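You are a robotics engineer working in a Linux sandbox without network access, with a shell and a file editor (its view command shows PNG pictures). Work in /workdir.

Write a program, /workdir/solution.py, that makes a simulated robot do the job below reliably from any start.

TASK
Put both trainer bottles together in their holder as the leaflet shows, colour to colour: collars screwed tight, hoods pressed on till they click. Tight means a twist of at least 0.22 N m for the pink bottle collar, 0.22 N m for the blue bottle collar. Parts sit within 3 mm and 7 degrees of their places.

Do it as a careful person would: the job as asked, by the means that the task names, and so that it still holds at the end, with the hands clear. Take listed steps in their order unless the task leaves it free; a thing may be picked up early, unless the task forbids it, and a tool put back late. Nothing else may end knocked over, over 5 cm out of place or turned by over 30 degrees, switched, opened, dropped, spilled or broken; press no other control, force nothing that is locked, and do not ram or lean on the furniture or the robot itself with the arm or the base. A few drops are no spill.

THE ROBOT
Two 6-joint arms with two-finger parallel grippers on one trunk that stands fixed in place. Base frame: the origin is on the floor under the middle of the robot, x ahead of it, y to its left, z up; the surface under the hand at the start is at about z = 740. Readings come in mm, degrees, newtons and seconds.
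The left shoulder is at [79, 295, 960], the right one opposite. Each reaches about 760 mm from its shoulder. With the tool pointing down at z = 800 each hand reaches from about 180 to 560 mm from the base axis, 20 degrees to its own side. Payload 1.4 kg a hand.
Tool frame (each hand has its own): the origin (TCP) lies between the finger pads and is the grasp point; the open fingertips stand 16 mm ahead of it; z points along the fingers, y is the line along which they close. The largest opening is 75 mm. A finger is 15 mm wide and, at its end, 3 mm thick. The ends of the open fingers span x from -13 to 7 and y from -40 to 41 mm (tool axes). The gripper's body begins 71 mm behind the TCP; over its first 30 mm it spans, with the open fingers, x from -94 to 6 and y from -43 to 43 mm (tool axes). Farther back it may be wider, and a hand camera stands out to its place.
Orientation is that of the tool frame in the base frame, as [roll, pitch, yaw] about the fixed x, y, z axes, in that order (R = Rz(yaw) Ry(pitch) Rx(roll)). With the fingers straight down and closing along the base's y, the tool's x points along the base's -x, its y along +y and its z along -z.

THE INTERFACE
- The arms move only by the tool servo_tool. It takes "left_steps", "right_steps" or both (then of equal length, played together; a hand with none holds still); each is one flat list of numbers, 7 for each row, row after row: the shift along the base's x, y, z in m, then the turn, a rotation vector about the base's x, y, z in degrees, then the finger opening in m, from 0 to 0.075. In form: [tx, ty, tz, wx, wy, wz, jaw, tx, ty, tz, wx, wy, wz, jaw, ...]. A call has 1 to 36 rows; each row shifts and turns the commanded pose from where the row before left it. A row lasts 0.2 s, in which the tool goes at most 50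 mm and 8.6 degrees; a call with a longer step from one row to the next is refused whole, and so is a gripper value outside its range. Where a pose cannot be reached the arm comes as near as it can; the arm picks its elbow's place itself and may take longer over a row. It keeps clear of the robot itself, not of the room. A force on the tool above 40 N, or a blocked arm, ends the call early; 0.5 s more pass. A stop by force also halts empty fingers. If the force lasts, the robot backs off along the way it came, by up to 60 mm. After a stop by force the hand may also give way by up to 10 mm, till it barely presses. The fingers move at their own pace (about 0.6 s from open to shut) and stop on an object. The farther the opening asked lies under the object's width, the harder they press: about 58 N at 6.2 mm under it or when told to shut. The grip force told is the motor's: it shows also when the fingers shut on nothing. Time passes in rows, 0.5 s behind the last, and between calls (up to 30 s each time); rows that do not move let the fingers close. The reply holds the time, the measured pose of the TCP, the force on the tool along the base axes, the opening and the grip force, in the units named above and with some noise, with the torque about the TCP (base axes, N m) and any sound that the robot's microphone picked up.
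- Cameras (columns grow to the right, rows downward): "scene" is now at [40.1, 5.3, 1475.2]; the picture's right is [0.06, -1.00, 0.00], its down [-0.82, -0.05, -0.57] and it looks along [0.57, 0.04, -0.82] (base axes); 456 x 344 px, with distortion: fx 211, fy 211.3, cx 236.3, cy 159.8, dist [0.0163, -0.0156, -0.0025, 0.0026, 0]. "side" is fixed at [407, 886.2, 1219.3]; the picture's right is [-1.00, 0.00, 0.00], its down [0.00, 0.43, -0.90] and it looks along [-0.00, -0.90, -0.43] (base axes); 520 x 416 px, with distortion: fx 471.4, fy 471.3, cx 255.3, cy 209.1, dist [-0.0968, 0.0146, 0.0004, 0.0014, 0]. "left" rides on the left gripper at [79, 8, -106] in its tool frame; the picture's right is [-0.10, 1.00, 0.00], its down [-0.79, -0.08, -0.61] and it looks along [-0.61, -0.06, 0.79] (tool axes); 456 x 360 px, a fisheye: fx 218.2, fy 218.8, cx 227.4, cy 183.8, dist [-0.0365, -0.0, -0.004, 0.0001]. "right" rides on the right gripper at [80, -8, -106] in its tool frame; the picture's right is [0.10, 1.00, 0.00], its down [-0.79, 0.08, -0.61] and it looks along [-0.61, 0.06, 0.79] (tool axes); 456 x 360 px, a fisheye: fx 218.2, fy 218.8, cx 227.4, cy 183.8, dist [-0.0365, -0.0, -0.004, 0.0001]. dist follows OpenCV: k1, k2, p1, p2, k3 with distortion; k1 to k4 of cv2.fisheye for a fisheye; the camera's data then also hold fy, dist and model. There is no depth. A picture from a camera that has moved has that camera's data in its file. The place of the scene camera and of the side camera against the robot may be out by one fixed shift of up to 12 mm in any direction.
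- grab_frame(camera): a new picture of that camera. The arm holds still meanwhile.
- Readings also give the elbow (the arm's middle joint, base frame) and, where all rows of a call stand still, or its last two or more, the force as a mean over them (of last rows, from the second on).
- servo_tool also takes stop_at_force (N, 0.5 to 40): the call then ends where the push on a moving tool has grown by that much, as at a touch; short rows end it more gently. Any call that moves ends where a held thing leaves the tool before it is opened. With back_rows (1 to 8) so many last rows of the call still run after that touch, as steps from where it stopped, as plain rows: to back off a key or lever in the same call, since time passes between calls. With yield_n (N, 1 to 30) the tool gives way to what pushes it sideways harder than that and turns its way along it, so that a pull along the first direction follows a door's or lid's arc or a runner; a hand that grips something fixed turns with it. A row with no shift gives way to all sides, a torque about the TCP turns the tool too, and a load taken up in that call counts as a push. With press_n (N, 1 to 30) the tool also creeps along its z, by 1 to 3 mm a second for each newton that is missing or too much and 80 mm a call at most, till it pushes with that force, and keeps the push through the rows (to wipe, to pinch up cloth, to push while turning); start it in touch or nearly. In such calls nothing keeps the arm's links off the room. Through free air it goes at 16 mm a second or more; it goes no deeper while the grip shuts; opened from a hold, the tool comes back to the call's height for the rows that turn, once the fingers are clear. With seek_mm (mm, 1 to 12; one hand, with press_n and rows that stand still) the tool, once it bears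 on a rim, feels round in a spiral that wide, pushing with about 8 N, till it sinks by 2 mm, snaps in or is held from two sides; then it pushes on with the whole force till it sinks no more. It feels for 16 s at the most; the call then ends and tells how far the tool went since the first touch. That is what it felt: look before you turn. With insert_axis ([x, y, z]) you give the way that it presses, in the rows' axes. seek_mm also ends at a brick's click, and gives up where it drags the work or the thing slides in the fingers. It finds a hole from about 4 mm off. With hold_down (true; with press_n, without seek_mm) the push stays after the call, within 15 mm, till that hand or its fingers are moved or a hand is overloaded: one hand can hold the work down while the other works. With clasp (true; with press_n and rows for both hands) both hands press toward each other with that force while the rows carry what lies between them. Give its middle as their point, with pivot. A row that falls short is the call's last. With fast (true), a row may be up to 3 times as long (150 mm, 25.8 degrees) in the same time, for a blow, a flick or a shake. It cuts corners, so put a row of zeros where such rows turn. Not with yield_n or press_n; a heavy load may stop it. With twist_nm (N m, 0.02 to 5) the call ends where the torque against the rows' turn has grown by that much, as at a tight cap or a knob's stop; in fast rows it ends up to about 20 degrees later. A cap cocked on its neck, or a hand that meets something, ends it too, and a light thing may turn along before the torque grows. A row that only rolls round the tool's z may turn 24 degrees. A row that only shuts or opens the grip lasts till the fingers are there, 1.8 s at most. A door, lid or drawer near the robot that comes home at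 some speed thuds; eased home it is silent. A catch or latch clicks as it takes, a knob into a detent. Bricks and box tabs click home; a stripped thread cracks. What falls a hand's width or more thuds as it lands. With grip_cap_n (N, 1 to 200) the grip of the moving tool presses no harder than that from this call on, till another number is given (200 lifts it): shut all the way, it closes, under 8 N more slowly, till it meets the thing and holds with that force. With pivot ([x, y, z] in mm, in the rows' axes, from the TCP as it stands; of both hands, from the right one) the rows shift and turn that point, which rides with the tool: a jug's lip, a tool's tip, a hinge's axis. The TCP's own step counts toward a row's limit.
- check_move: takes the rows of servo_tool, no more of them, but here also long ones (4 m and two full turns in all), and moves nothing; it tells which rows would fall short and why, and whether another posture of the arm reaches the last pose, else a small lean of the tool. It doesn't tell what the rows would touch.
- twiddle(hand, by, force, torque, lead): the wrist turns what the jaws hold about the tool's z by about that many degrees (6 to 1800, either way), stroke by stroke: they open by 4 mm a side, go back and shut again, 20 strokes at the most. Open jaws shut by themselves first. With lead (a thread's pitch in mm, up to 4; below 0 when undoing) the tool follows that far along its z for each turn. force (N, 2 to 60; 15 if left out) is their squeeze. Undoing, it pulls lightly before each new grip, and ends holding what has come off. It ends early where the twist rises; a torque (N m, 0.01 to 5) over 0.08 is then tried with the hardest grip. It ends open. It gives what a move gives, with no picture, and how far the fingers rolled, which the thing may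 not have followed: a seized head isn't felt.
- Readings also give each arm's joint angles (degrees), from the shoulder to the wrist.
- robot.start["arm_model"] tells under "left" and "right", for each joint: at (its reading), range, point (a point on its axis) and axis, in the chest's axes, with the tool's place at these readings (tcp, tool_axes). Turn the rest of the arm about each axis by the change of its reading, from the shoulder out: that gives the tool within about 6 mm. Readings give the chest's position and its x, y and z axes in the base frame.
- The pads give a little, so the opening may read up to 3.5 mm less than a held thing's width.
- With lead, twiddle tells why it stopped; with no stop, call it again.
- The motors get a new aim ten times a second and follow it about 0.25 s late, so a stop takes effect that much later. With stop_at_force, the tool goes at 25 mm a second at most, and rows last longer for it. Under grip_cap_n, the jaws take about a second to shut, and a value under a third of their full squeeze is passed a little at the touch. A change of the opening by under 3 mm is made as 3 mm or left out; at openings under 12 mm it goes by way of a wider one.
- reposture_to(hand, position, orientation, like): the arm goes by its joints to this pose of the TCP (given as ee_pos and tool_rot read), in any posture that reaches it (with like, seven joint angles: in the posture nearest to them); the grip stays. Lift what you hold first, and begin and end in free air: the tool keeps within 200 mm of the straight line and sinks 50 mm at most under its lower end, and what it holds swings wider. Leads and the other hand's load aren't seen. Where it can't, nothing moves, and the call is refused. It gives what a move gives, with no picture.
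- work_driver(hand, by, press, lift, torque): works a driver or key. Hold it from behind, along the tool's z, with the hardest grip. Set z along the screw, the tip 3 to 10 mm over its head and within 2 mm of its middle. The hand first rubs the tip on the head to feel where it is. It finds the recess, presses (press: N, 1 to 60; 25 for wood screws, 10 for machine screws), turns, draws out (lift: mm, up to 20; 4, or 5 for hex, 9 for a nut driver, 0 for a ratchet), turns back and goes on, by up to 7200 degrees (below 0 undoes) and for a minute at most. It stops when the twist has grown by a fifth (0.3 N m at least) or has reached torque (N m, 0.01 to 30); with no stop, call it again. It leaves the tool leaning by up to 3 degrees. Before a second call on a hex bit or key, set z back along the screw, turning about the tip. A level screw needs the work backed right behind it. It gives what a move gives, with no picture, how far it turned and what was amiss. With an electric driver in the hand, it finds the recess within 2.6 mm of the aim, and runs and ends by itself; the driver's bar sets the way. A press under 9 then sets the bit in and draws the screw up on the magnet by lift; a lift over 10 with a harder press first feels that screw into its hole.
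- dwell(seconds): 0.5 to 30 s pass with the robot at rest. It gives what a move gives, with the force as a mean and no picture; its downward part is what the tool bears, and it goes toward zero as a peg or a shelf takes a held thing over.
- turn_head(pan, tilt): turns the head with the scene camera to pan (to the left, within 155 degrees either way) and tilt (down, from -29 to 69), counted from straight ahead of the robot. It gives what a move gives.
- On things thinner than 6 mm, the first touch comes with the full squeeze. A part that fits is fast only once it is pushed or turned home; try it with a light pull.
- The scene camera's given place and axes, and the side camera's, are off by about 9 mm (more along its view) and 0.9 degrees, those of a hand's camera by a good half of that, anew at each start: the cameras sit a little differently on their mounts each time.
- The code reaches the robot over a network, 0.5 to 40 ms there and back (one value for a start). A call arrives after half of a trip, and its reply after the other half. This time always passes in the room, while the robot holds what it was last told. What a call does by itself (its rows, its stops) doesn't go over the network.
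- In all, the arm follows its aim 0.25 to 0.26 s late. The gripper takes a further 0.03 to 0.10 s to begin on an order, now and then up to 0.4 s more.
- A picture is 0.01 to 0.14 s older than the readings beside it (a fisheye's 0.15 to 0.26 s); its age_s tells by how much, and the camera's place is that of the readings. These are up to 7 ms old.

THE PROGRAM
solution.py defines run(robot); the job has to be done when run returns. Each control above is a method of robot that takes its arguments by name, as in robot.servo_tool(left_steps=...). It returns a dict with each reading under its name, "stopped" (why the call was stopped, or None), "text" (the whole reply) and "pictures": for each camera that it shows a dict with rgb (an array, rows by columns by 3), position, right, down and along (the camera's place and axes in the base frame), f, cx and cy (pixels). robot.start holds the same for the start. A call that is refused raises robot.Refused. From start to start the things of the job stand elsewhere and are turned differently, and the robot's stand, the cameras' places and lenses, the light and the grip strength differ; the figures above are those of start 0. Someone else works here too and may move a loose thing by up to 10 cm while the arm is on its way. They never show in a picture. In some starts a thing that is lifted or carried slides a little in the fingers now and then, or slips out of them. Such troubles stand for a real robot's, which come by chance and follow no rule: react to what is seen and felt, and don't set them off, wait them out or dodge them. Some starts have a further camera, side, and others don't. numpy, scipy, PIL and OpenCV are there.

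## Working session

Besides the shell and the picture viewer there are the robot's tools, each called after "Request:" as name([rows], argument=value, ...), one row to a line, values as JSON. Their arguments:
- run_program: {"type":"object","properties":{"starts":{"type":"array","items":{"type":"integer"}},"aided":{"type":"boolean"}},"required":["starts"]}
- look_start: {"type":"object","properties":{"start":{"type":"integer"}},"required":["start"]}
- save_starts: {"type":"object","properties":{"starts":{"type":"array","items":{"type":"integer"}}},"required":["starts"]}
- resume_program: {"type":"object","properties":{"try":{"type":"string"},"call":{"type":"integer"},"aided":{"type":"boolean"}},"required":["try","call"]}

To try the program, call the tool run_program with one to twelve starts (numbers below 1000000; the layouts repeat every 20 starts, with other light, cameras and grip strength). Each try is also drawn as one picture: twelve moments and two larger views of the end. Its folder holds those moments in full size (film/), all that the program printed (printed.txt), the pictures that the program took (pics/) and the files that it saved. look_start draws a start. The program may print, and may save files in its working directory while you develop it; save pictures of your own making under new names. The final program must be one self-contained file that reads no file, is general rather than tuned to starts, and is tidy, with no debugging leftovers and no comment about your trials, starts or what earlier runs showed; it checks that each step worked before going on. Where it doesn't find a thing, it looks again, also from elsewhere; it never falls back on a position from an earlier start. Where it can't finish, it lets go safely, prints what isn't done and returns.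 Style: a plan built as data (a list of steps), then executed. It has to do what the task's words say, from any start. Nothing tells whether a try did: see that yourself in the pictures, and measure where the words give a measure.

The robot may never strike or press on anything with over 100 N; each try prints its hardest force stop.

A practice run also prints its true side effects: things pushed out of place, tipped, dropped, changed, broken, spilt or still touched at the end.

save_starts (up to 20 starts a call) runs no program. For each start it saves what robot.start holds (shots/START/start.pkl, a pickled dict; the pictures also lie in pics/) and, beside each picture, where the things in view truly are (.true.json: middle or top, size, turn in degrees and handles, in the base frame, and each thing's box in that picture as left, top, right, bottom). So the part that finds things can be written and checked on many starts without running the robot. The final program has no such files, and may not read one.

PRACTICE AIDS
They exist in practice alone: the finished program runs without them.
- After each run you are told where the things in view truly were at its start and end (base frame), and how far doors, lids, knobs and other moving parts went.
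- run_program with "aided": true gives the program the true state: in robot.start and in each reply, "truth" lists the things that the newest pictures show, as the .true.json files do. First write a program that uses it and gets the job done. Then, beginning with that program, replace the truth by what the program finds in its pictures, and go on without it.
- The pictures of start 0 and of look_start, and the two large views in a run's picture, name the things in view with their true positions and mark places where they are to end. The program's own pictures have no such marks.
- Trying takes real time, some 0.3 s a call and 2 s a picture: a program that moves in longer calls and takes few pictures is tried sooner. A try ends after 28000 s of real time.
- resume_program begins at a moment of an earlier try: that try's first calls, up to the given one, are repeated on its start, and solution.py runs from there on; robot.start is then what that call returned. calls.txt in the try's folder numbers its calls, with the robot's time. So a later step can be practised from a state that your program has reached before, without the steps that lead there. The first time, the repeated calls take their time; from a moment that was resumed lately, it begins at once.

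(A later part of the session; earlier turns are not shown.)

```bash
cd /workdir/src; cat a_*.py b_*.py
```

```text
"""Puts two trainer bottles together in their holder.

The hand cameras find the parts by their outlines, and the same measurements calibrate the arms.
Each step of PLAN is planned round the things on the table, steered by sight and checked.
Lengths are in mm and angles in radians, unless a name or a docstring says degrees.
"""
import itertools
from dataclasses import dataclass

import cv2
import numpy as np
from scipy.spatial.distance import cdist
from scipy.spatial.transform import Rotation

cv2.setNumThreads(1)

# ---------------------------------------------------------------- geometry and kinematics

UP = np.array([0., 0., 1.])
TABLE = 740.
SIDE = {"left": 1, "right": -1}
OTHER = {"left": "right", "right": "left"}
JOINT_LOW = np.radians([-148, -88, 25, -88, -88, -118])
JOINT_HIGH = np.radians([148, 118, 175, 88, 88, 118])
WRIST_TO_TCP = np.array([44, 0, 166.3])
UPPER_ARM, FOREARM, WRIST = 264., np.array([-60., 0., 245.]), 74.
OPEN = 75.


def rx(a):
    c, s = np.cos(a), np.sin(a)
    return np.array([[1, 0, 0], [0, c, -s], [0, s, c]])


def ry(a):
    c, s = np.cos(a), np.sin(a)
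    return np.array([[c, 0, s], [0, 1, 0], [-s, 0, c]])


def rz(a):
    c, s = np.cos(a), np.sin(a)
    return np.array([[c, -s, 0], [s, c, 0], [0, 0, 1]])


def expm(v):
    return cv2.Rodrigues(np.asarray(v, float))[0]


def logm(R):
    return Rotation.from_matrix(R).as_rotvec()


def skew(v):
    return np.array([[0, -v[2], v[1]], [v[2], 0, -v[0]], [-v[1], v[0], 0]])


def norm(v):
    return np.linalg.norm(v, axis=-1)


def unit(v):
    return v / (norm(v)[..., None] + 1e-12)


def wrap(a, period=2 * np.pi):
    return (a + period / 2) % period - period / 2


def turns(axes, points):
    """Twists (columns, about the origin) of turns about the axes through the points."""
    return np.r_[axes.T, np.cross(points, axes).T]


def shifts(axes):
    return np.r_[0 * axes.T, axes.T]


def about(point):
    """Takes a twist about the origin to the turn and the shift of a point."""
    A = np.eye(6)
    A[3:, :3] = -skew(point)
    return A


@dataclass
class Pose:
    R: np.ndarray
    p: np.ndarray

    def __matmul__(self, other):
        return Pose(self.R @ other.R, self.p + self.R @ other.p)

    def inverse(self):
        return Pose(self.R.T, -self.R.T @ self.p)

    def apply(self, X):
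        return X @ self.R.T + self.p

    def local(self, X):
        return (X - self.p) @ self.R

    def moved(self, shift):
        return Pose(self.R, self.p + shift)

    def turned(self, R, centre):
        return Pose(R @ self.R, centre + R @ (self.p - centre))

    def nudged(self, step):
        return Pose(expm(step[:3]) @ self.R, self.p + step[3:])

    def gap(self, goal):
        """The step that nudges this pose to the goal."""
        return np.r_[logm(goal.R @ self.R.T), goal.p - self.p]

    @property
    def yaw(self):
        return np.arctan2(self.R[1, 0], self.R[0, 0])

    @property
    def lean(self):
        """Degrees between the z axis and the vertical."""
        return np.degrees(np.arccos(np.clip(self.R[2, 2], -1, 1)))


def pointing(yaw, tilt):
    """Tool axes with the fingers tilted from straight down toward a heading, both in degrees."""
    return rz(np.radians(yaw)) @ ry(np.radians(180 - tilt))


def shoulder(hand):
    return np.array([60., 300. * SIDE[hand], 960.])


def forward(hand, q):
    """The tool's pose, and a point and the direction of each joint's axis."""
    R = rz(q[0])
    points, axes = [shoulder(hand), shoulder(hand) + 20 * R[:, 0]], [UP] + [R[:, 1]] * 3
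    for angle, link in zip(q[1:4], (UPPER_ARM * UP, FOREARM, WRIST * UP)):
        R = R @ ry(angle)
        points.append(points[-1] + R @ link)
    R1 = R @ rx(q[4]) @ rz(q[5])
    return (Pose(R1, points[-1] + R1 @ WRIST_TO_TCP), np.array(points + points[-1:]),
            np.array(axes + [R[:, 0], R1[:, 2]]))


def inverse(hand, pose):
    """Joint angles for a tool pose, or None where it is out of reach."""
    w = pose.p - pose.R @ WRIST_TO_TCP - shoulder(hand)
    heading = np.arctan2(w[1], w[0])
    L = rz(-heading) @ pose.R
    pitch = np.arctan2(L[0, 2], L[2, 2]) % (2 * np.pi)
    swing = -np.arcsin(np.clip(L[1, 2], -1, 1))
    M = rx(-swing) @ ry(-pitch) @ L
    out = np.hypot(w[0], w[1]) - 20 - WRIST * np.sin(pitch)
    up = w[2] - WRIST * np.cos(pitch)
    fore = norm(FOREARM)
    c = (out ** 2 + up ** 2 - UPPER_ARM ** 2 - fore ** 2) / (2 * UPPER_ARM * fore)
    if abs(c) > 1:
        return None
    bend = np.arccos(c)
    lift = np.arctan2(out, up) - np.arctan2(fore * np.sin(bend), UPPER_ARM + fore * c)
    elbow = bend + np.arctan2(-FOREARM[0], FOREARM[2])
    return np.array([heading, lift, elbow, pitch - lift - elbow, swing, np.arctan2(M[1, 0], M[0, 0])])


def joint_room(q):
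    """Degrees left to the nearest joint limit."""
    return -99. if q is None else np.degrees(min((q - JOINT_LOW).min(), (JOINT_HIGH - q).min()))


def read_pose(reading, hand):
    R = Rotation.from_euler("xyz", reading[hand + "_tool_rot"], degrees=True).as_matrix()
    return Pose(R, np.array(reading[hand + "_ee_pos"], float))


def read_joints(reading, hand):
    s, a = SIDE[hand], reading[hand + "_joint angles"]
    return np.radians([-s * a[0], a[1], a[3], a[4], -s * (a[5] - 90), -s * a[6]])


# ---------------------------------------------------------------- the arms and their cameras

FINGER_FRONT, FINGER_TIP = 7.1, 15.5
FINGER_THICKNESS = ([-72, -62, -50, -35, -20, -12, -4, 5, 15], [28, 27.5, 23.35, 17.18, 10.86, 7.49, 5.86, 4.3, 2.5])
FINGER_BACK = ([-72, -45, -35, -25, -15, -5, 5, 15], [-80, -48.12, -40.49, -33.64, -27.12, -20.77, -13.78, -4.33])
LINK_WEIGHTS = np.array([14.4, 9.6, 4.6, 3.9, 6.9])


class Lens:
    """A fisheye lens."""

    def __init__(self, picture):
        self.f = np.array([picture["f"], picture["fy"]])
        self.centre = np.array([picture["cx"], picture["cy"]])
        self.k = np.array(picture["dist"], float)
        self.size = picture["rgb"].shape[:2]
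        v, u = np.indices(self.size)
        self.lit = ((np.hypot(u - self.centre[0], v - self.centre[1]) < self.f[0])
                    & (u > 3) & (v > 3) & (u < self.size[1] - 4) & (v < self.size[0] - 4))

    def stretch(self, angle):
        a, k = np.minimum(angle * angle, 2.2), self.k
        return 1 + a * (k[0] + a * (k[1] + a * (k[2] + a * k[3])))

    def project(self, X):
        r = np.hypot(X[..., 0], X[..., 1]) + 1e-9
        angle = np.arctan2(r, X[..., 2])
        return X[..., :2] * (angle * self.stretch(angle) / r)[..., None] * self.f + self.centre

    def rays(self, pixels):
        m = (pixels - self.centre) / self.f
        angle = r = norm(m)[..., None] + 1e-12
        for _ in range(8):
            angle = r / self.stretch(angle)
        return np.concatenate([m * np.sin(angle) / r, np.cos(angle)], -1)


def sample(image, pixels, how=cv2.INTER_LINEAR):
    pixels = pixels.astype(np.float32)
    return cv2.remap(image, pixels[..., 0], pixels[..., 1], how, borderMode=cv2.BORDER_REPLICATE)


def peaks(score, strength):
    """For each row the column of the best score, and the fraction of a column to the strength's crest."""
    k = score[:, 1:-1].argmax(1) + 1
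    a, b, c = (strength[np.arange(len(k)), k + d] for d in (-1, 0, 1))
    return k, np.clip(.5 * (a - c) / np.minimum(a - 2 * b + c, -1e-3), -1, 1)


class Arm:
    """Tells where the tool and its camera truly are at given joint readings.

    The errors x are: joint offsets, sag under gravity, shift and tilt of the arm's foot,
    turn and shift of the camera on its mount, and a small rest that changes with the posture.
    """
    OFFSET, SAG, FOOT, TILT, MOUNT, REST = (slice(0, 6), slice(6, 10), slice(10, 13), slice(13, 15),
                                            slice(15, 21), slice(21, 27))
    SIZE = 27
    MEAN = np.r_[np.zeros(6), np.radians([.05, .05, .42, .42]), np.zeros(17)]
    SPREAD = np.r_[np.radians([1.5, 1.5, 1.5, 3, 3, 3, .04, .08, .15, .3]), 10, 7, 6,
                   np.radians([.7, .7, .45, .45, .45]), 6, 6, 6, np.radians([.12] * 3), .6, .6, .6]

    def __init__(self, hand, start):
        picture = start["pictures"][hand]
        u, _, v = np.linalg.svd(np.array([picture["right"], picture["down"], picture["along"]], float).T)
        self.hand, self.lens, self.x = hand, Lens(picture), self.MEAN.copy()
        self.nominal_mount = read_pose(start, hand).inverse() @ Pose(u @ v, np.array(picture["position"], float))
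        self.q, self.jaw = read_joints(start, hand), start[hand + "_gripper_width"]
        self.white_balance = np.ones(3, np.float32)

    def fit_white_balance(self, shots):
        pixels = np.concatenate([shot.rgb[::3, ::3].reshape(-1, 3) for shot in shots])
        pixels = pixels[pixels.max(1) < 250]
        white = pixels[pixels.min(1) >= np.percentile(pixels.min(1), 92)].mean(0)
        self.white_balance = (white.mean() / white).astype(np.float32)

    def gravity(self, q):
        """Torques (N m) of the arm's weight on the four joints that sag."""
        tool, points, axes = forward(self.hand, q)
        centres = np.r_[(points[1:4] + points[2:5]) / 2, [points[4], points[4] + 80 * tool.R[:, 2]]]
        arms = np.array([LINK_WEIGHTS[j - 1:] @ (centres[j - 1:] - points[j]) for j in range(1, 5)]) / 1000
        return arms[:, 0] * axes[1:5, 1] - arms[:, 1] * axes[1:5, 0]

    def bend(self, q):
        return self.x[self.OFFSET] + np.r_[0, self.x[self.SAG] * self.gravity(q), 0]

    def foot(self):
        level = Pose(np.eye(3), self.x[self.FOOT])
        return level.turned(expm(np.r_[self.x[self.TILT], 0]), shoulder(self.hand))

    def tool(self, q=None):
        q = self.q if q is None else q
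        return (self.foot() @ forward(self.hand, q + self.bend(q))[0]).nudged(self.x[self.REST])

    def mount(self):
        return self.nominal_mount.nudged(self.x[self.MOUNT])

    def camera(self, q=None):
        return self.tool(q) @ self.mount()

    def joints_for(self, pose):
        """The joint readings at which the tool truly has this pose, or None."""
        true = inverse(self.hand, self.foot().inverse() @ pose.nudged(-self.x[self.REST]))
        return None if true is None else true - self.bend(true - self.x[self.OFFSET])

    def twists(self, q=None):
        """How the tool and the camera move with each of the errors."""
        q = self.q if q is None else q
        tool, points, axes = forward(self.hand, q + self.bend(q))
        J = np.zeros((6, self.SIZE))
        J[:, self.OFFSET] = turns(axes, points + self.x[self.FOOT])
        J[:, self.SAG] = J[:, 1:5] * self.gravity(q)
        J[:, self.FOOT] = shifts(np.eye(3))
        J[:, self.TILT] = turns(np.eye(3)[:2], shoulder(self.hand))
        tool = self.tool(q)
        J[:, self.REST] = np.c_[turns(np.eye(3), tool.p), shifts(np.eye(3))]
        K = J.copy()
        K[:, self.MOUNT] = np.c_[turns(tool.R.T, tool.apply(self.mount().p)), shifts(tool.R.T)]
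        return J, K

    def finger_edges(self, jaw, mount):
        """Pixels on the fingers' outline in the hand's own camera, and their outward normals."""
        zo, zi = np.linspace(13, -48, 40), np.linspace(13, -40, 24)
        pixels, normals = [], []
        for side in (1, -1):
            outer = np.c_[FINGER_FRONT + 0 * zo, side * (jaw / 2 + np.interp(zo, *FINGER_THICKNESS)), zo]
            inner = np.c_[np.interp(zi, *FINGER_BACK), side * jaw / 2 + 0 * zi, zi]
            tip = np.array([[FINGER_FRONT, side * (jaw / 2 + 1.25), FINGER_TIP]] * 4)
            outer, inner, tip = (self.lens.project(mount.local(X)) for X in (outer, inner, tip))
            for line, outward in ((outer, side), (inner, -side)):
                n = np.gradient(line, axis=0)[:, ::-1] * [1, -1]
                pixels.append(line)
                normals.append(n * np.sign(n[:, :1]) * outward)
            pixels.append(tip)
            normals.append(tip - (outer[3] + inner[2]) / 2)
        return np.concatenate(pixels), unit(np.concatenate(normals))

    def fit_mount(self, shots):
        """Places the camera on the hand by the outline of the dark fingers; returns the fit's information."""
        prior = np.diag(self.SPREAD[self.MOUNT] ** -2.)
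        greys = [shot.rgb.mean(2, dtype=np.float32) for shot in shots]
        for reach in (26, 22, 18, 12, 8, 5, 3, 2, 2, 2):
            H, b, mount = prior.copy(), -prior @ self.x[self.MOUNT], self.mount()
            for grey, shot in zip(greys, shots):
                U, n = self.finger_edges(shot.jaw, mount)
                t = np.arange(-reach - 3, reach + 3.01, .5)
                I = sample(grey, U[:, None] + n[:, None] * t[:, None], cv2.INTER_CUBIC)
                rise = I[:, 7:-5] - I[:, 5:-7]
                score = rise * (I[:, 2:-10] < np.median(grey[270:290, 200:250]) + 45)
                k, fraction = peaks(score, rise)
                off = t[6:-6][k] + .5 * fraction
                w = np.clip((score[np.arange(len(k)), k] - 8) / 30, 0, 1) / (1 + (4 * off / reach) ** 2)
                J = np.array([((self.finger_edges(shot.jaw, mount.nudged(e * 1e-4))[0] - U) * n).sum(1) / 1e-4
                              for e in np.eye(6)])
                H += 4 * (J * w) @ J.T / len(shots)
                b += 4 * J @ (w * off) / len(shots)
            self.x[self.MOUNT] += np.linalg.solve(H, b)
        return H

    def gripper_mask(self, jaw, grow):
        """The pixels of the hand's own camera that its gripper covers."""
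        mask, z = np.zeros(self.lens.size, np.uint8), np.linspace(16, -72, 23)
        y = np.linspace(-70, 70, 15)
        palm = self.lens.project(self.mount().local(np.c_[FINGER_FRONT + 0 * y, y, -58 + 0 * y]))
        polygons = [np.r_[palm, [[palm[-1, 0], len(mask)], [palm[0, 0], len(mask)]]]]
        for side in (1, -1):
            outer = np.c_[FINGER_FRONT + 0 * z, side * (jaw / 2 + np.interp(z, *FINGER_THICKNESS)), z]
            for x in (np.interp(z, *FINGER_BACK), FINGER_FRONT + 0 * z):
                inner = np.c_[x, side * jaw / 2 + 0 * z, z]
                polygons.append(self.lens.project(self.mount().local(np.r_[outer, inner[::-1]])))
        for polygon in polygons:
            cv2.fillPoly(mask, [np.round(polygon).astype(np.int32)], 1)
        return cv2.dilate(mask, np.ones((2 * grow + 1,) * 2, np.uint8)) > 0


@dataclass
class Shot:
    """A picture of a hand's camera, with the arm's joints and the opening of its fingers."""
    arm: Arm
    rgb: np.ndarray
    q: np.ndarray
    jaw: float


def matched_rays(shots):
    """Features that two shots share: the shots' numbers and the rays in their cameras."""
    rays, codes, pairs = [], [], []
    for shot in shots:
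        free = shot.arm.lens.lit & ~shot.arm.gripper_mask(shot.jaw, 6)
        grey = cv2.cvtColor(shot.rgb, cv2.COLOR_RGB2GRAY)
        keys, code = cv2.SIFT_create(contrastThreshold=.015).detectAndCompute(grey, free.astype(np.uint8))
        small = np.array([key.size < 10 for key in keys])
        rays.append(shot.arm.lens.rays(np.array([key.pt for key in keys])[small] - .25))
        codes.append(np.sqrt(code[small] / code[small].sum(1, keepdims=True)))
    for i, j in itertools.combinations(range(len(shots)), 2):
        alike = codes[i] @ codes[j].T
        best, two = alike.argmax(1), 1 - np.partition(alike, -2, axis=1)[:, -2:]
        sure = (alike.argmax(0)[best] == np.arange(len(best))) & (two[:, 1] < .6 * two[:, 0])
        if sure.sum() > 12:
            pairs.append((np.full(sure.sum(), i), np.full(sure.sum(), j), rays[i][sure], rays[j][best[sure]]))
    return [np.concatenate(column) for column in zip(*pairs)]


def calibrate(arms, shots):
    """Fits the arms' errors so that the rays of shared features meet; returns their covariance."""
    n, size = len(shots), len(arms) * Arm.SIZE
    prior = np.diag(np.r_[np.tile(Arm.SPREAD, len(arms)), np.tile(Arm.SPREAD[Arm.REST], n)] ** -2.)
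    for k, arm in enumerate(arms):
        own = slice(k * Arm.SIZE + Arm.MOUNT.start, k * Arm.SIZE + Arm.MOUNT.stop)
        prior[own, own] = arm.fit_mount([shot for shot in shots if shot.arm is arm])
        arm.fit_white_balance([shot for shot in shots if shot.arm is arm])
    I, J, rays_i, rays_j = matched_rays(shots)
    change, rows = np.zeros(size + 6 * n), np.arange(len(I))
    for scale in (15, 10, 8, 5, 4, 3, 2, 2, 1.5, 1, 1, .7, .7, .6, .6, .6):
        G, cameras = np.zeros((n, 6, len(change))), []
        for i, shot in enumerate(shots):
            k, rest = arms.index(shot.arm) * Arm.SIZE, slice(size + 6 * i, size + 6 * i + 6)
            cameras.append((shot.arm.tool(shot.q).nudged(change[rest])) @ shot.arm.mount())
            moves = about(cameras[-1].p) @ shot.arm.twists(shot.q)[1]
            G[i, :, k:k + Arm.REST.start], G[i, :, rest] = moves[:, :Arm.REST.start], moves[:, Arm.REST]
        R, C = np.array([c.R for c in cameras]), np.array([c.p for c in cameras])
        a, b, t = np.einsum("nij,nj->ni", R[I], rays_i), np.einsum("nij,nj->ni", R[J], rays_j), C[I] - C[J]
        ta, tb, tt = ((t * v).sum(1, keepdims=True) for v in (a, b, t))
        span = np.sqrt(2 * tt - ta ** 2 - tb ** 2) + 1e-6
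        miss = (t * np.cross(a, b)).sum(1, keepdims=True) / span
        f = miss / span
        along = np.cross(a, b) - f * (2 * t - ta * a - tb * b)
        M = np.zeros((len(I), n, 6))
        M[rows, I] = np.c_[np.cross(a, np.cross(b, t)) + f * ta * np.cross(a, t), along] / span
        M[rows, J] = np.c_[np.cross(b, np.cross(t, a)) + f * tb * np.cross(b, t), -along] / span
        focal, G = arms[0].lens.f[0], G.reshape(6 * n, -1)
        M, miss = focal * M.reshape(len(I), -1), focal * miss[:, 0]
        w = ((tt > 25 ** 2) & (span ** 2 > .1 * tt))[:, 0] / (1 + (miss / scale) ** 2) ** (1 + .5 * (scale < 2))
        w /= (2 * scale) ** 2
        H = G.T @ ((M.T * w) @ M) @ G + prior
        step = -np.linalg.solve(H, G.T @ (M.T @ (w * miss)) + prior @ change)
        change += step
        for k, arm in enumerate(arms):
            arm.x += step[k * Arm.SIZE:(k + 1) * Arm.SIZE]
    return np.linalg.inv(H)[:size, :size]
```

```bash
cd /workdir/src; cat c_shapes.py d_world.py
```

```text
# ---------------------------------------------------------------- the parts and their outlines

HIDDEN, WHITE, PAINTED, BORDER = -1, 0, 1, 2
MODEL_ERROR = np.r_[np.radians([1., 1., 1.]), .2, .2, .2]
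HUE = dict(pink=[.7, -.7, 0], blue=[-.7, 0, .7], green=[-.55, .8, -.25], yellow=[.55, .25, -.8])


class Shape:
    """A turned part: its section as corners (r, z, paint of the next side), and its handles if it has any."""
    CELLS = 4
    HANDLE_RADIUS = 4.9
    step = .9

    def __init__(self, section, handle=None):
        self.corners = np.array([c[:2] for c in section], float)
        self.paint = np.array([c[2] if len(c) > 2 else PAINTED for c in section])
        self.sides = np.roll(self.corners, -1, 0) - self.corners
        self.normals = unit(self.sides[:, ::-1] * [1, -1])
        self.handle = None if handle is None else np.array(handle, float)
        extent = self.corners if handle is None else np.r_[self.corners, self.handle + [5, -5]]
        self.low, self.top, self.width = extent[:, 1].min(), extent[:, 1].max(), extent[:, 0].max()
        self.radius = self.corners[:, 0].max()
        self.middle = UP * (self.low + self.top) / 2
        self.bound = np.hypot(self.width, (self.top - self.low) / 2) + 1
        painted = self.corners[(self.paint == PAINTED) | (np.roll(self.paint, 1) == PAINTED)]
        self.mark = UP * np.average(painted[:, 1], weights=painted[:, 0])
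        self.grid = np.zeros((int((self.top - self.low + 4) * self.CELLS), int((self.width + 2) * self.CELLS)), np.uint8)
        cv2.fillPoly(self.grid, [self.cell(self.corners)], 2 if (self.paint == WHITE).any() else 1)
        if handle is not None:
            line = cv2.polylines(np.ones_like(self.grid), [self.cell(self.handle)], False, 0)
            self.to_handle = cv2.distanceTransform(line, cv2.DIST_L2, 5) / self.CELLS

    def cell(self, rz_points):
        return np.round((rz_points - [0, self.low - 2]) * self.CELLS).astype(np.int32)

    def solid(self, X):
        """0 outside the part, 1 inside a painted part, 2 inside a white one."""
        row = np.clip(((X[..., 2] - self.low + 2) * self.CELLS + .5).astype(int), 0, len(self.grid) - 1)

        def column(r):
            return np.minimum((r * self.CELLS + .5).astype(int), self.grid.shape[1] - 1)

        inside = self.grid[row, column(np.hypot(X[..., 0], X[..., 1]))]
        if self.handle is None:
            return inside
        return inside | (np.hypot(self.to_handle[row, column(abs(X[..., 0]))], X[..., 1]) < self.HANDLE_RADIUS)

    def outline(self, eye, step):
        """Edge points as seen from the eye, the normals away from their paint, and their kinds."""
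        points, normals, kinds = [], [], []
        away, facing = np.hypot(eye[0], eye[1]) + 1e-9, np.arctan2(eye[1], eye[0])

        def round_axis(r, z, angle):
            return np.c_[r * np.cos(angle + facing), r * np.sin(angle + facing), z + 0 * angle]

        def spread(start, side, spacing):
            count = max(1, int(norm(side) / spacing + .5))
            return start + side * ((np.arange(count) + .5) / count)[:, None]

        def add(X, N, kind):
            points.append(X)
            normals.append(N)
            kinds.extend([kind] * len(X))

        for i, (r, z) in enumerate(self.corners):
            n0, n1, paint0, paint1 = self.normals[i - 1], self.normals[i], self.paint[i - 1], self.paint[i]
            if r > 1 and HIDDEN not in (paint0, paint1):
                angle = np.linspace(0, 2 * np.pi, int(2 * np.pi * r / step) + 3, endpoint=False)
                front0, front1 = (n[0] * (away * np.cos(angle) - r) + n[1] * (eye[2] - z) for n in (n0, n1))
                if paint0 != paint1:
                    keep, kind = (front0 > 0) & (front1 > 0), BORDER
                    out = self.sides[i] if paint0 else -self.sides[i - 1]
                else:
                    keep, kind, out = (front0 * front1 < 0) & (n0[0] * n1[1] > n0[1] * n1[0]), paint0, n0 + n1
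                X = round_axis(r, z, angle[keep])
                N = np.cross(np.cross(UP, X), X - eye)
                add(X, N * np.sign((N * round_axis(*out, angle[keep])).sum(1, keepdims=True)), kind)
            if abs(n1[0]) > .05 and paint1 != HIDDEN and max(r, r + self.sides[i, 0]) > 1:
                c = (r - n1[1] * (eye[2] - z) / n1[0]) / away
                for angle in (np.arccos(c), -np.arccos(c)) if abs(c) < 1 else ():
                    along = spread(self.corners[i], self.sides[i], step)
                    angles = np.full(len(along), angle)
                    add(round_axis(*along.T, angles), round_axis(*n1, angles), paint1)
        for a, b in zip(self.handle, self.handle[1:]) if self.handle is not None else ():
            along = spread(a, b - a, 1.5 * step)
            for flip in (1, -1):
                X = np.c_[flip * along[:, 0], 0 * along[:, 0], along[:, 1]]
                N = unit(np.cross([flip * (b - a)[0], 0, (b - a)[1]], X - eye))
                add(np.r_[X + N * self.HANDLE_RADIUS, X - N * self.HANDLE_RADIUS], np.r_[N, -N], PAINTED)
        return np.concatenate(points), unit(np.concatenate(normals)), np.array(kinds)


SHAPES = dict(
    well=Shape([(28.1, 8), (32.6, 6.6), (32, 27.6), (28.2, 27.6)]),
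    bottle=Shape([(0, 0, WHITE), (25, 0, WHITE), (26.5, 2, WHITE), (26.8, 66.4), (26.8, 78.6, WHITE),
                  (25.8, 88.2, WHITE), (20.2, 94, WHITE), (20.2, 112, WHITE), (17.5, 112, WHITE),
                  (17.5, 90, HIDDEN), (0, 90, HIDDEN)]),
    ring=Shape([(20.5, 0), (26.1, -.3), (26.1, 6.1), (20.3, 6.1)],
               handle=[(29, 2), (41.5, 1), (46, -3), (52, -16), (50, -37), (41, -54)]),
    straw=Shape([(0, 0, HIDDEN), (3.7, 0, HIDDEN), (3.7, 44, HIDDEN), (3.7, 46), (3.7, 85.6), (20.2, 85.6),
                 (20.2, 88), (7.3, 88), (7.3, 98), (0, 98, HIDDEN)]),
    teat=Shape([(0, 0), (20, 0), (20, 2.7), (16.5, 2.7), (16.5, 10), (14.5, 17), (9.8, 22), (5.6, 28),
                (5.6, 39), (0, 39)]),
    collar=Shape([(21.3, 0), (25.5, 0), (25.9, 18.7), (23.2, 18.7), (23.3, 24.8), (16.3, 24.8), (16.3, 20),
                  (21.3, 20)]),
    hood=Shape([(0, 0), (25.8, 0), (25.3, 18), (23.8, 28), (21.8, 35), (16, 40.5), (8, 43), (0, 44)]),
)
SOFT = dict(teat=11.2)
DISC = Shape([(0, -3), (20, -3), (20, .5), (0, .5)])


class Squeezed:
    """A soft shape, narrowed to a share of its width along a direction."""

    def __init__(self, shape, direction, share):
        self.shape, self.squeeze = shape, np.eye(3) - (1 - share) * np.outer(direction, direction)
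        self.relax = np.linalg.inv(self.squeeze)

    def __getattr__(self, name):
        return getattr(self.shape, name)

    def solid(self, X):
        return self.shape.solid(X @ self.relax)

    def outline(self, eye, step):
        X, N, kind = self.shape.outline(eye @ self.relax, step)
        return X @ self.squeeze, unit(N @ self.relax), kind


class Gripper:
    """A gripper as something that hides edges."""
    middle, bound, step = np.array([-25., 0., -35.]), 110., 1.5

    def __init__(self, jaw):
        self.jaw = jaw

    def solid(self, X):
        x, y, z = X[..., 0], abs(X[..., 1]) - self.jaw / 2, X[..., 2]
        finger = (z < FINGER_TIP + 1.5) & (y > 0) & (y < np.interp(z, *FINGER_THICKNESS) + 1.5)
        palm = (z < -56) & (abs(X[..., 1]) < 70)
        return 3 * ((finger | palm) & (x < FINGER_FRONT + 1.5) & (x > np.interp(z, *FINGER_BACK) - 1.5))


class Part:
    """A part of the job. Its place is in the base frame, or in the tool frame of the arm that holds it."""

    def __init__(self, kind, colour, place=None):
        self.kind, self.colour, self.place = kind, colour, place
        self.paint = dict(straw="green", teat="yellow").get(kind, colour)
        self.arm = None
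        self.fitted = False

    def __str__(self):
        return f"{self.colour} {self.kind}"

    @property
    def shape(self):
        if self.arm and self.kind in SOFT:
            return Squeezed(SHAPES[self.kind], self.place.R[1], np.clip((self.arm.jaw + .6) / SOFT[self.kind], .5, 1))
        return SHAPES[self.kind]

    @property
    def pose(self):
        return self.arm.tool() @ self.place if self.arm else self.place


def tint(pixels, paint):
    """How strongly pixels have a paint's colour: under 0.5 not, over 1 surely. Shade and glare both dull it."""
    r, g, b = pixels[..., 0], pixels[..., 1], pixels[..., 2]
    vivid = np.interp(r + g + b, [0, 280, 450, 765], [.2, 1, 1, .45]).astype(np.float32)
    if paint == "pink":
        return np.minimum((r - g - .8 * np.maximum(g - b, 0)) / vivid / 38, 2 - (g - b) / vivid / 12)
    if paint == "blue":
        return (b - r) / vivid / 33
    if paint == "green":
        return (g - np.maximum(r, b)) / vivid / 28
    return np.min([(np.minimum(r, g) - b) / vivid / 36, (r - g) / vivid / 8 + .5, (r - 40) / 35], 0)


def first_hit(shape, pose, eye, rays):
    """How far the rays run till they meet the shape, and what they meet there."""
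    start, rays = pose.local(eye), rays @ pose.R
    closest = rays @ (shape.middle - start)
    near = norm(start + rays * closest[:, None] - shape.middle) < shape.bound
    distance, what = np.full(len(rays), np.inf), np.zeros(len(rays), int)
    if near.any():
        t = (closest[near, None] + np.arange(-shape.bound, shape.bound, shape.step)).astype(np.float32)
        met = shape.solid(start.astype(np.float32) + rays[near, None].astype(np.float32) * t[..., None]) * (t > 0)
        first = np.arange(len(t)), (met > 0).argmax(1)
        what[near], distance[near] = met[first], np.where(met[first] > 0, t[first], np.inf)
    return distance, what


def enough(outline):
    return (outline[2] != WHITE).sum() >= 15


class View:
    """A shot with its camera's pose and the things that stand in its way, as (shape, pose, paint)."""

    def __init__(self, shot, camera, blockers):
        self.image, self.lens = shot.rgb * shot.arm.white_balance, shot.arm.lens
        self.camera, self.blockers, self.tints = camera, blockers, {}

    def project(self, X):
        return self.lens.project(self.camera.local(X))

    def painted(self, paint):
        if paint not in self.tints:
            self.tints[paint] = np.clip(2 * tint(self.image, paint) - .7, 0, 1) * self.lens.lit
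        return self.tints[paint]

    def on_level(self, pixel, height):
        """Where a pixel's ray comes down to a height."""
        ray = self.camera.R @ self.lens.rays(pixel)
        return self.camera.p + ray * (height - self.camera.p[2]) / min(ray[2], -.05)

    def visible(self, part, pose, blockers):
        """The points of the part's outline that show, in its own frame, with their normals and kinds."""
        eye = self.camera.p
        distance = norm(pose.apply(part.shape.middle) - eye)
        X, N, kind = part.shape.outline(pose.local(eye), max(1.5, distance / 110))
        beside = pose.apply(X + N * max(.8, distance / 200))
        shows = sample(self.lens.lit.view(np.uint8), self.project(beside)[None], cv2.INTER_NEAREST)[0] > 0
        for shape, place, paint in [(part.shape, pose, part.paint)] + blockers:
            k = np.nonzero(shows)[0]
            reach, what = first_hit(shape, place, eye, unit(beside[k] - eye))
            slack = 8 * (kind[k] == BORDER) * (place is pose)
            merges = (what == 1) & (paint == part.paint) & (kind[k] == PAINTED) | (what == 2) & (kind[k] == WHITE)
            shows[k[merges | (reach < norm(beside[k] - eye) - slack)]] = False
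        return X[shows], N[shows], kind[shows]

    def trace(self, pose, outline):
        """The outline's pixels, their normals, and how the pixels move along these with a shift of the points."""
        X, N = pose.apply(outline[0]), outline[1] @ pose.R.T
        U = self.project(X)
        G = np.stack([self.project(X + .1 * e) - U for e in np.eye(3)], -1) * 10
        n = unit(np.einsum("nij,nj->ni", G, np.cross(N, X - self.camera.p))[:, ::-1] * [1, -1])
        n *= np.sign(np.einsum("ni,nij,nj->n", n, G, N))[:, None]
        return U, n, np.einsum("ni,nij->nj", n, G)

    def edges(self, paint, U, n, kind, reach):
        """Pixels from the outline to the picture's edges along the normals, and how sure each one is."""
        t = np.arange(-reach - 3, reach + 3.01, .5)
        line, aside = U[:, None] + n[:, None] * t[:, None], n[:, None, ::-1] * [.7, -.7]
        I = np.maximum(sum(sample(self.image, line + s * aside, cv2.INTER_CUBIC) for s in (1, -1)) / 2, 0)
        light = 100 * (I / 150) ** 1.5
        change = (light[:, 7:-5] - light[:, 5:-7] + .5 * (light[:, 8:-4] - light[:, 4:-8])) / 2
        white, c = (kind == WHITE)[:, None], tint(I, paint)
        strength = np.where(white, norm(change), .35 * norm(change) + 2 * np.maximum(-change @ HUE[paint], 0))
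        inner, outer = np.max([c[:, 4:-8], c[:, 2:-10], c[:, :-12]], 0), np.minimum(c[:, 9:-3], c[:, 11:-1])
        sure = np.clip(2.5 * (inner - outer) - .5, 0, 1) * np.clip(3 * inner - 1, 0, 1) * np.clip(2 - 2 * outer, 0, 1)
        sure = np.where(white, .3 * (I[:, 3:-9].min(2) > .8 * I[:, 3:-9].max(2)) * (inner < .5), sure)
        sure[:, 1:-1] *= (strength[:, 1:-1] >= strength[:, 2:]) & (strength[:, 1:-1] >= strength[:, :-2])
        k, fraction = peaks(np.sqrt(strength) * sure / (1 + (t[6:-6] / reach / 1.3) ** 2), strength)
        best = np.arange(len(k)), k
        return t[6:-6][k] + .5 * fraction, sure[best] * np.clip((strength[best] - 3) / 12, 0, 1)

    def measure(self, part, pose, outline, reach):
        """The share of the outline that the picture bears out, and normal equations for the part's turn and shift.

        They allow for an outline that is drawn a little too wide, and for the error of the part's model.
        """
        X, _, kind = outline
        U, n, G = self.trace(pose, outline)
        off, sure = self.edges(part.paint, U, n, kind, reach)
        support = np.mean((np.minimum(1.5 * sure, 1) * (abs(off) < .6 * reach))[kind != WHITE])
        w = sure / (off ** 2 + (.3 * reach) ** 2) / 2 * np.clip((support - .25) / .2, 0, 1)
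        J = np.c_[np.cross(X @ pose.R.T, G), G, kind != WHITE]
        H, g = (J.T * w) @ J, J.T @ (w * off)
        widening = H[:6, 6] / (H[6, 6] + 1 / .3 ** 2)
        H, g = H[:6, :6] - np.outer(widening, H[6, :6]), g[:6] - widening * g[6]
        keep = np.eye(6) - H @ np.linalg.inv(H + np.diag(MODEL_ERROR ** -2.))
        return support, keep @ H, keep @ g

    def match(self, part, pose, radius):
        """Slides the part on its level to where its paint fits the picture best, within so many pixels."""
        outline = self.visible(part, pose, [])
        if not enough(outline):
            return 0., pose
        U, n, _ = (v[outline[2] != WHITE] for v in self.trace(pose, outline))
        grid = np.arange(-radius, radius + .1, max(1., radius / 14))
        moves = np.stack(np.meshgrid(grid, grid), -1).reshape(-1, 1, 2)
        inner, outer = (sample(self.painted(part.paint), U + moves + d * n) for d in (-1.3, 2.2))
        scores = (inner * (1 - outer)).mean(1)
        mark = pose.apply(part.shape.mark)
        found = self.on_level(self.project(mark) + moves[scores.argmax(), 0], mark[2])
        return scores.max(), pose.moved((found - mark) * [1, 1, 0])

    def patches(self, paint, known):
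        """Middles and radii (pixels) of the patches of a paint that none of the known parts accounts for."""
        mask = (self.painted(paint) > .6).astype(np.uint8)
        for part in known:
            if part.paint == paint:
                X, N, kind = part.shape.outline(part.pose.local(self.camera.p), 5.)
                hull = cv2.convexHull(self.project(part.pose.apply((X + 3 * N)[kind != WHITE])).astype(np.int32))
                cv2.fillConvexPoly(mask, hull, 0)
        _, _, boxes, middles = cv2.connectedComponentsWithStats(mask)
        return [(middle, max(box[2:4]) / 2) for box, middle in zip(boxes[1:], middles[1:]) if box[4] > 40]


# ---------------------------------------------------------------- what is where

KINDS = ("well", "bottle", "ring", "straw", "teat", "collar", "hood")
COLOURS = ("pink", "blue")
TRAY, PLATE, NECK = 4., 8., 112.
POSTS = dict(ring=(25., 60.), straw=(7., 46.))
REST_HEIGHT = dict(well=0., bottle=TRAY / 2, ring=TRAY + 59.5, straw=TRAY, teat=TRAY, collar=TRAY, hood=TRAY)
WORKSPACE = np.array([[180., -580.], [760., 580.]])
SIGHT = 480.
SURE, SEEN = .6, .45


def spread(tilt, yaw, across, height):
    """Standard deviations of a part's place, from degrees and mm."""
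    return np.r_[np.radians([tilt, tilt, yaw]), across, across, height]


class World:
    """A Kalman filter over the arms' errors and the parts' places, fed with the outlines in the pictures."""

    def __init__(self, start):
        self.arms = {hand: Arm(hand, start) for hand in SIDE}
        self.parts = {(colour, kind): Part(kind, colour) for colour in COLOURS for kind in KINDS}
        self.slot, size = {}, 0
        for thing in [*self.arms.values(), *self.parts.values()]:
            width = Arm.SIZE if isinstance(thing, Arm) else 6
            self.slot[thing], size = slice(size, size + width), size + width
        self.cov = np.diag(np.r_[Arm.SPREAD, Arm.SPREAD, np.ones(6 * len(self.parts))] ** 2)
        self.last_seen = {arm: arm.q for arm in self.arms.values()}
        self.stands, self.back = {}, WORKSPACE[1, 0]

    def known(self):
        return [part for part in self.parts.values() if part.place is not None]

    def stack(self, colour):
        """The parts that have been fitted in a well, from the bottom up."""
        return [self.parts[colour, kind] for kind in KINDS if self.parts[colour, kind].fitted]

    def note_fixtures(self):
        """The rings and straws stand on posts that stay behind, and the leaflet leans behind them all."""
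        for part in self.known():
            if part.kind in POSTS and not part.arm and part.pose.lean < 15 and part.pose.p[2] < TABLE + REST_HEIGHT[part.kind] + 8:
                radius, top = POSTS[part.kind]
                self.stands[part] = (*part.pose.p[:2], radius, TABLE + TRAY + top)
        if self.stands:
            self.back = max(stand[0] for stand in self.stands.values()) + 70

    def sort_by_colour(self, kind):
        """Of two parts that look alike, each goes with the bottle whose other parts are nearer."""
        pair = [self.parts[colour, kind] for colour in COLOURS]
        others = [[p.pose.p for p in self.known() if p.paint == colour and p.kind != "well"] for colour in COLOURS]
        if all(part.place is not None for part in pair) and all(others):
            if (pair[0].pose.p - pair[1].pose.p) @ (np.mean(others[0], 0) - np.mean(others[1], 0)) < 0:
                for colour, part in zip(COLOURS, pair[::-1]):
                    part.colour, self.parts[colour, kind] = colour, part

    def seat(self, part):
        """The pose of a part when it is home."""
        well, bottle = (self.parts[part.colour, kind].pose for kind in ("well", "bottle"))
        along = self.parts["blue", "well"].pose.p - self.parts["pink", "well"].pose.p
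        R = rz(np.arctan2(along[1], along[0]))
        if part.kind == "bottle":
            return Pose(R, well.p + UP * PLATE)
        return Pose(R, bottle.apply(UP * NECK) + UP * (HANDLING[part.kind].seat - NECK))

    def calibrate(self, shots):
        size = 2 * Arm.SIZE
        self.cov[:size, :size] = 2 * calibrate(list(self.arms.values()), shots)

    def put(self, part, place, deviations, arm=None):
        """Gives a part a new place, forgetting what was known of the old one."""
        own = self.slot[part]
        part.place, part.arm = place, arm
        self.cov[own, :] = self.cov[:, own] = 0
        self.cov[own, own] = np.diag(deviations ** 2)

    def loosen(self, parts, deviations):
        """Allows for the parts having moved together by about so much."""
        for a, b in itertools.product(parts, repeat=2):
            self.cov[self.slot[a], self.slot[b]] += np.diag(deviations ** 2)

    def unsettle(self):
        """Allows for the holder having slid on the table, and the bottles in their wells."""
        stacks = [[p for p in self.stack(colour) if not p.arm] for colour in COLOURS]
        self.loosen([self.parts[colour, "well"] for colour in COLOURS] + stacks[0] + stacks[1], spread(0, 0, .8, 0))
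        for stack in stacks:
            self.loosen(stack, spread(0, 0, .6, .1))

    def forget_rest(self, arm, q):
        """The rest of an arm's error fades as its posture changes."""
        keep = .97 * np.exp(-np.degrees(norm(q - self.last_seen[arm])) / 25)
        own = slice(self.slot[arm].start + Arm.REST.start, self.slot[arm].stop)
        self.last_seen[arm] = q
        arm.x[Arm.REST] *= keep
        self.cov[own, :] *= keep
        self.cov[:, own] *= keep
        self.cov[own, own] += (1 - keep ** 2) * np.diag(Arm.SPREAD[Arm.REST] ** 2)

    def view(self, shot):
        grippers = [(Gripper(shot.jaw), shot.arm.tool(shot.q), None)]
        if shot.q is shot.arm.q:
            other = self.arms[OTHER[shot.arm.hand]]
            grippers.append((Gripper(other.jaw), other.tool(), None))
        return View(shot, shot.arm.camera(shot.q), grippers)

    def blockers(self, view, part, pose):
        disc = [(DISC, Pose(np.eye(3), np.r_[pose.p[:2], TABLE + REST_HEIGHT["ring"]]), None)]
        return (view.blockers + [(p.shape, p.pose, p.paint) for p in self.known() if p is not part]
                + disc * (part.kind == "ring" and not part.arm and not part.fitted))

    def relative(self, part, pose, shot, camera_twists):
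        """How the part turns and shifts against the camera with each number of the state."""
        J, A = np.zeros((6, len(self.cov))), about(pose.p)
        J[:, self.slot[shot.arm]] -= A @ camera_twists
        J[:, self.slot[part]] = np.eye(6)
        if part.arm:
            J[:, self.slot[part.arm]] += A @ part.arm.twists()[0]
            J[:, self.slot[part]] = np.kron(np.eye(2), part.arm.tool().R)
        return J

    def advance(self, step):
        for arm in self.arms.values():
            arm.x += step[self.slot[arm]]
        for part in self.known():
            part.place = part.place.nudged(step[self.slot[part]])

    def observe(self, shot, parts=None):
        """Corrects arms and parts by a picture; tells for each part in view what share of its outline is there."""
        for arm in self.arms.values():
            self.forget_rest(arm, shot.q if arm is shot.arm else arm.q)
        view, twists, outlines, reaches, support = self.view(shot), shot.arm.twists(shot.q)[1], {}, {}, {}
        for part in self.known() if parts is None else parts:
            pose = part.pose
            distance = norm(pose.p - view.camera.p)
            if distance < SIGHT:
                J = self.relative(part, pose, shot, twists)[3:]
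                doubt = np.sqrt(np.trace(J @ self.cov @ J.T)) * view.lens.f[0] / distance
                reaches[part] = np.clip(2 * doubt, 3, 12), np.clip(1.8 * view.lens.f[0] / distance, 2, 4)
        prior, moved = np.linalg.inv(self.cov), np.zeros(len(self.cov))
        H = prior
        for turn, share in enumerate((1, .7, .45, .3, .2, 0, 0)):
            view.camera, H, g = shot.arm.camera(shot.q), prior.copy(), -prior @ moved
            for part, (first_reach, last_reach) in reaches.items():
                pose = part.pose
                if turn == 0 or turn == 3 and first_reach > 4:
                    outlines[part] = view.visible(part, pose, self.blockers(view, part, pose))
                if enough(outlines[part]):
                    reach = round(max(last_reach, first_reach * share))
                    support[part], local, pull = view.measure(part, pose, outlines[part], reach)
                    J = self.relative(part, pose, shot, twists)
                    H += J.T @ local @ J
                    g += J.T @ pull
            step = np.linalg.solve(H, g)
            self.advance(step)
            moved += step
        self.cov = np.linalg.inv(H)
        self.cov = (self.cov + self.cov.T) / 2
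        return support

    def fit(self, views, part, pose, deviations):
        """Fits a guess to the nearest views that show it; returns the share of its outline that is there, and the pose."""
        outlines = {}
        for view in sorted(views, key=lambda v: norm(v.camera.p - pose.p)):
            if len(outlines) < 5 and norm(view.camera.p - pose.p) < SIGHT:
                outline = view.visible(part, pose, self.blockers(view, part, pose))
                if enough(outline):
                    outlines[view] = outline
        prior, moved, shares = np.diag(deviations ** -2.), np.zeros(6), [0.]
        for reach in (9, 7, 5, 3, 2, 2) if outlines else ():
            shares, Hs, gs = zip(*(view.measure(part, pose, outline, reach) for view, outline in outlines.items()))
            step = np.linalg.solve(prior + sum(Hs), sum(gs) - prior @ moved)
            pose, moved = pose.nudged(step), moved + step
        counts = [(outline[2] != WHITE).sum() for outline in outlines.values()] or [0]
        return np.dot(shares, counts) / (sum(counts) + 12), pose

    def refit(self, shots, part, guesses, deviations):
        """Gives a part the pose that fits best of those near the guesses; tells whether one did."""
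        views = [self.view(shot) for shot in shots]
        share, pose = max((self.fit(views, part, guess, deviations) for guess in guesses), key=lambda fit: fit[0])
        if share > SEEN:
            self.put(part, part.arm.tool().inverse() @ pose if part.arm else pose, deviations / 3, part.arm)
        return share > SEEN

    def guesses(self, view, middle, radius, parts, poses_of):
        """The parts' best places for a patch of their paint, the likeliest first."""
        found = []
        for part in {p.kind: p for p in parts[::-1]}.values():
            matches = [(0., None)]
            for pose in poses_of(part):
                mark = pose.apply(part.shape.mark)
                spot = view.on_level(middle, mark[2])
                distance = norm(spot - view.camera.p)
                inside = (spot[:2] > WORKSPACE[0]).all() and (spot[:2] < WORKSPACE[1]).all()
                if inside and distance < SIGHT and 10 < radius * distance / view.lens.f[0] < 110:
                    matches.append(view.match(part, pose.moved(spot - mark), radius))
            score, pose = max(matches, key=lambda m: m[0])
            if score > .3:
                found.append((score, part, view.match(part, pose, 4)[1]))
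        return sorted(found, key=lambda f: -f[0])[:3]

    def find(self, shots, parts, poses_of, doubt):
        """Looks for parts in the shots and gives those that it finds their places; doubt is the cameras' error in mm."""
        views, options = [self.view(shot) for shot in shots], []
        for part in parts:
            part.place = part.arm = None

        def accept(least):
            for share, like, pose, rest in sorted(options, key=lambda option: -option[0]):
                wanted = [p for p in parts if p.place is None and (p.kind, p.paint) == (like.kind, like.paint)]
                middle = pose.apply(like.shape.mark)
                if wanted and share > least and all(norm(p.pose.apply(p.shape.mark) - middle) > 25 for p in self.known()):
                    self.put(wanted[0], Pose(pose.R, np.r_[pose.p[:2], rest]), spread(1, 8, 8, 2 if like.kind == "bottle" else .7))

        for view, paint in itertools.product(views, HUE):
            for middle, radius in view.patches(paint, self.known()):
                missing = [p for p in parts if p.place is None and p.paint == paint]
                for _, part, pose in self.guesses(view, middle, radius, missing, poses_of):
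                    share, fitted = self.fit(views, part, pose, spread(1.5, 15, 15, doubt))
                    options.append((share - (fitted.p - pose.p)[2] ** 2 / (8 * doubt) ** 2, part, fitted, pose.p[2]))
                accept(.72)
        accept(SEEN)

    def missing(self, shots, parts):
        """Those of the parts that the shots should show and don't."""
        seen = [self.observe(shot) for shot in shots]
        return [p for p in parts if p.place is None or max((s[p] for s in seen if p in s), default=1) < SURE]

    def recheck(self, shots):
        """Finds the parts that are no longer where they were; what stands in the holder goes with it."""
        loose = [p for p in self.parts.values() if not p.arm and not p.fitted]
        for part in loose:
            self.loosen([part], spread(1, 4, 4, .5))
        gone = self.missing(shots, loose)
        self.find(shots, gone, standing, 4)
        if any(self.parts[colour, "well"].place is None for colour in COLOURS):
            return
        for colour in COLOURS:
            for part in self.stack(colour) if self.parts[colour, "well"] in gone else ():
                seat = self.seat(part).p
                self.put(part, Pose(part.pose.R, np.r_[seat[:2], part.pose.p[2]]), spread(1, 10, 2, 1))
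        gone = self.missing(shots, [p for colour in COLOURS for p in self.stack(colour)[-1:] if p.kind != "ring"])
        for part in gone:
            part.fitted = False
        self.find(shots, gone, standing, 4)
        self.note_fixtures()


def standing(part):
    """The poses of a part as it is laid out."""
    yaws = np.arange(0, 180, 22.5) if part.kind == "ring" else [0]
    return [Pose(rz(np.radians(yaw)), UP * (TABLE + REST_HEIGHT[part.kind])) for yaw in yaws]
```

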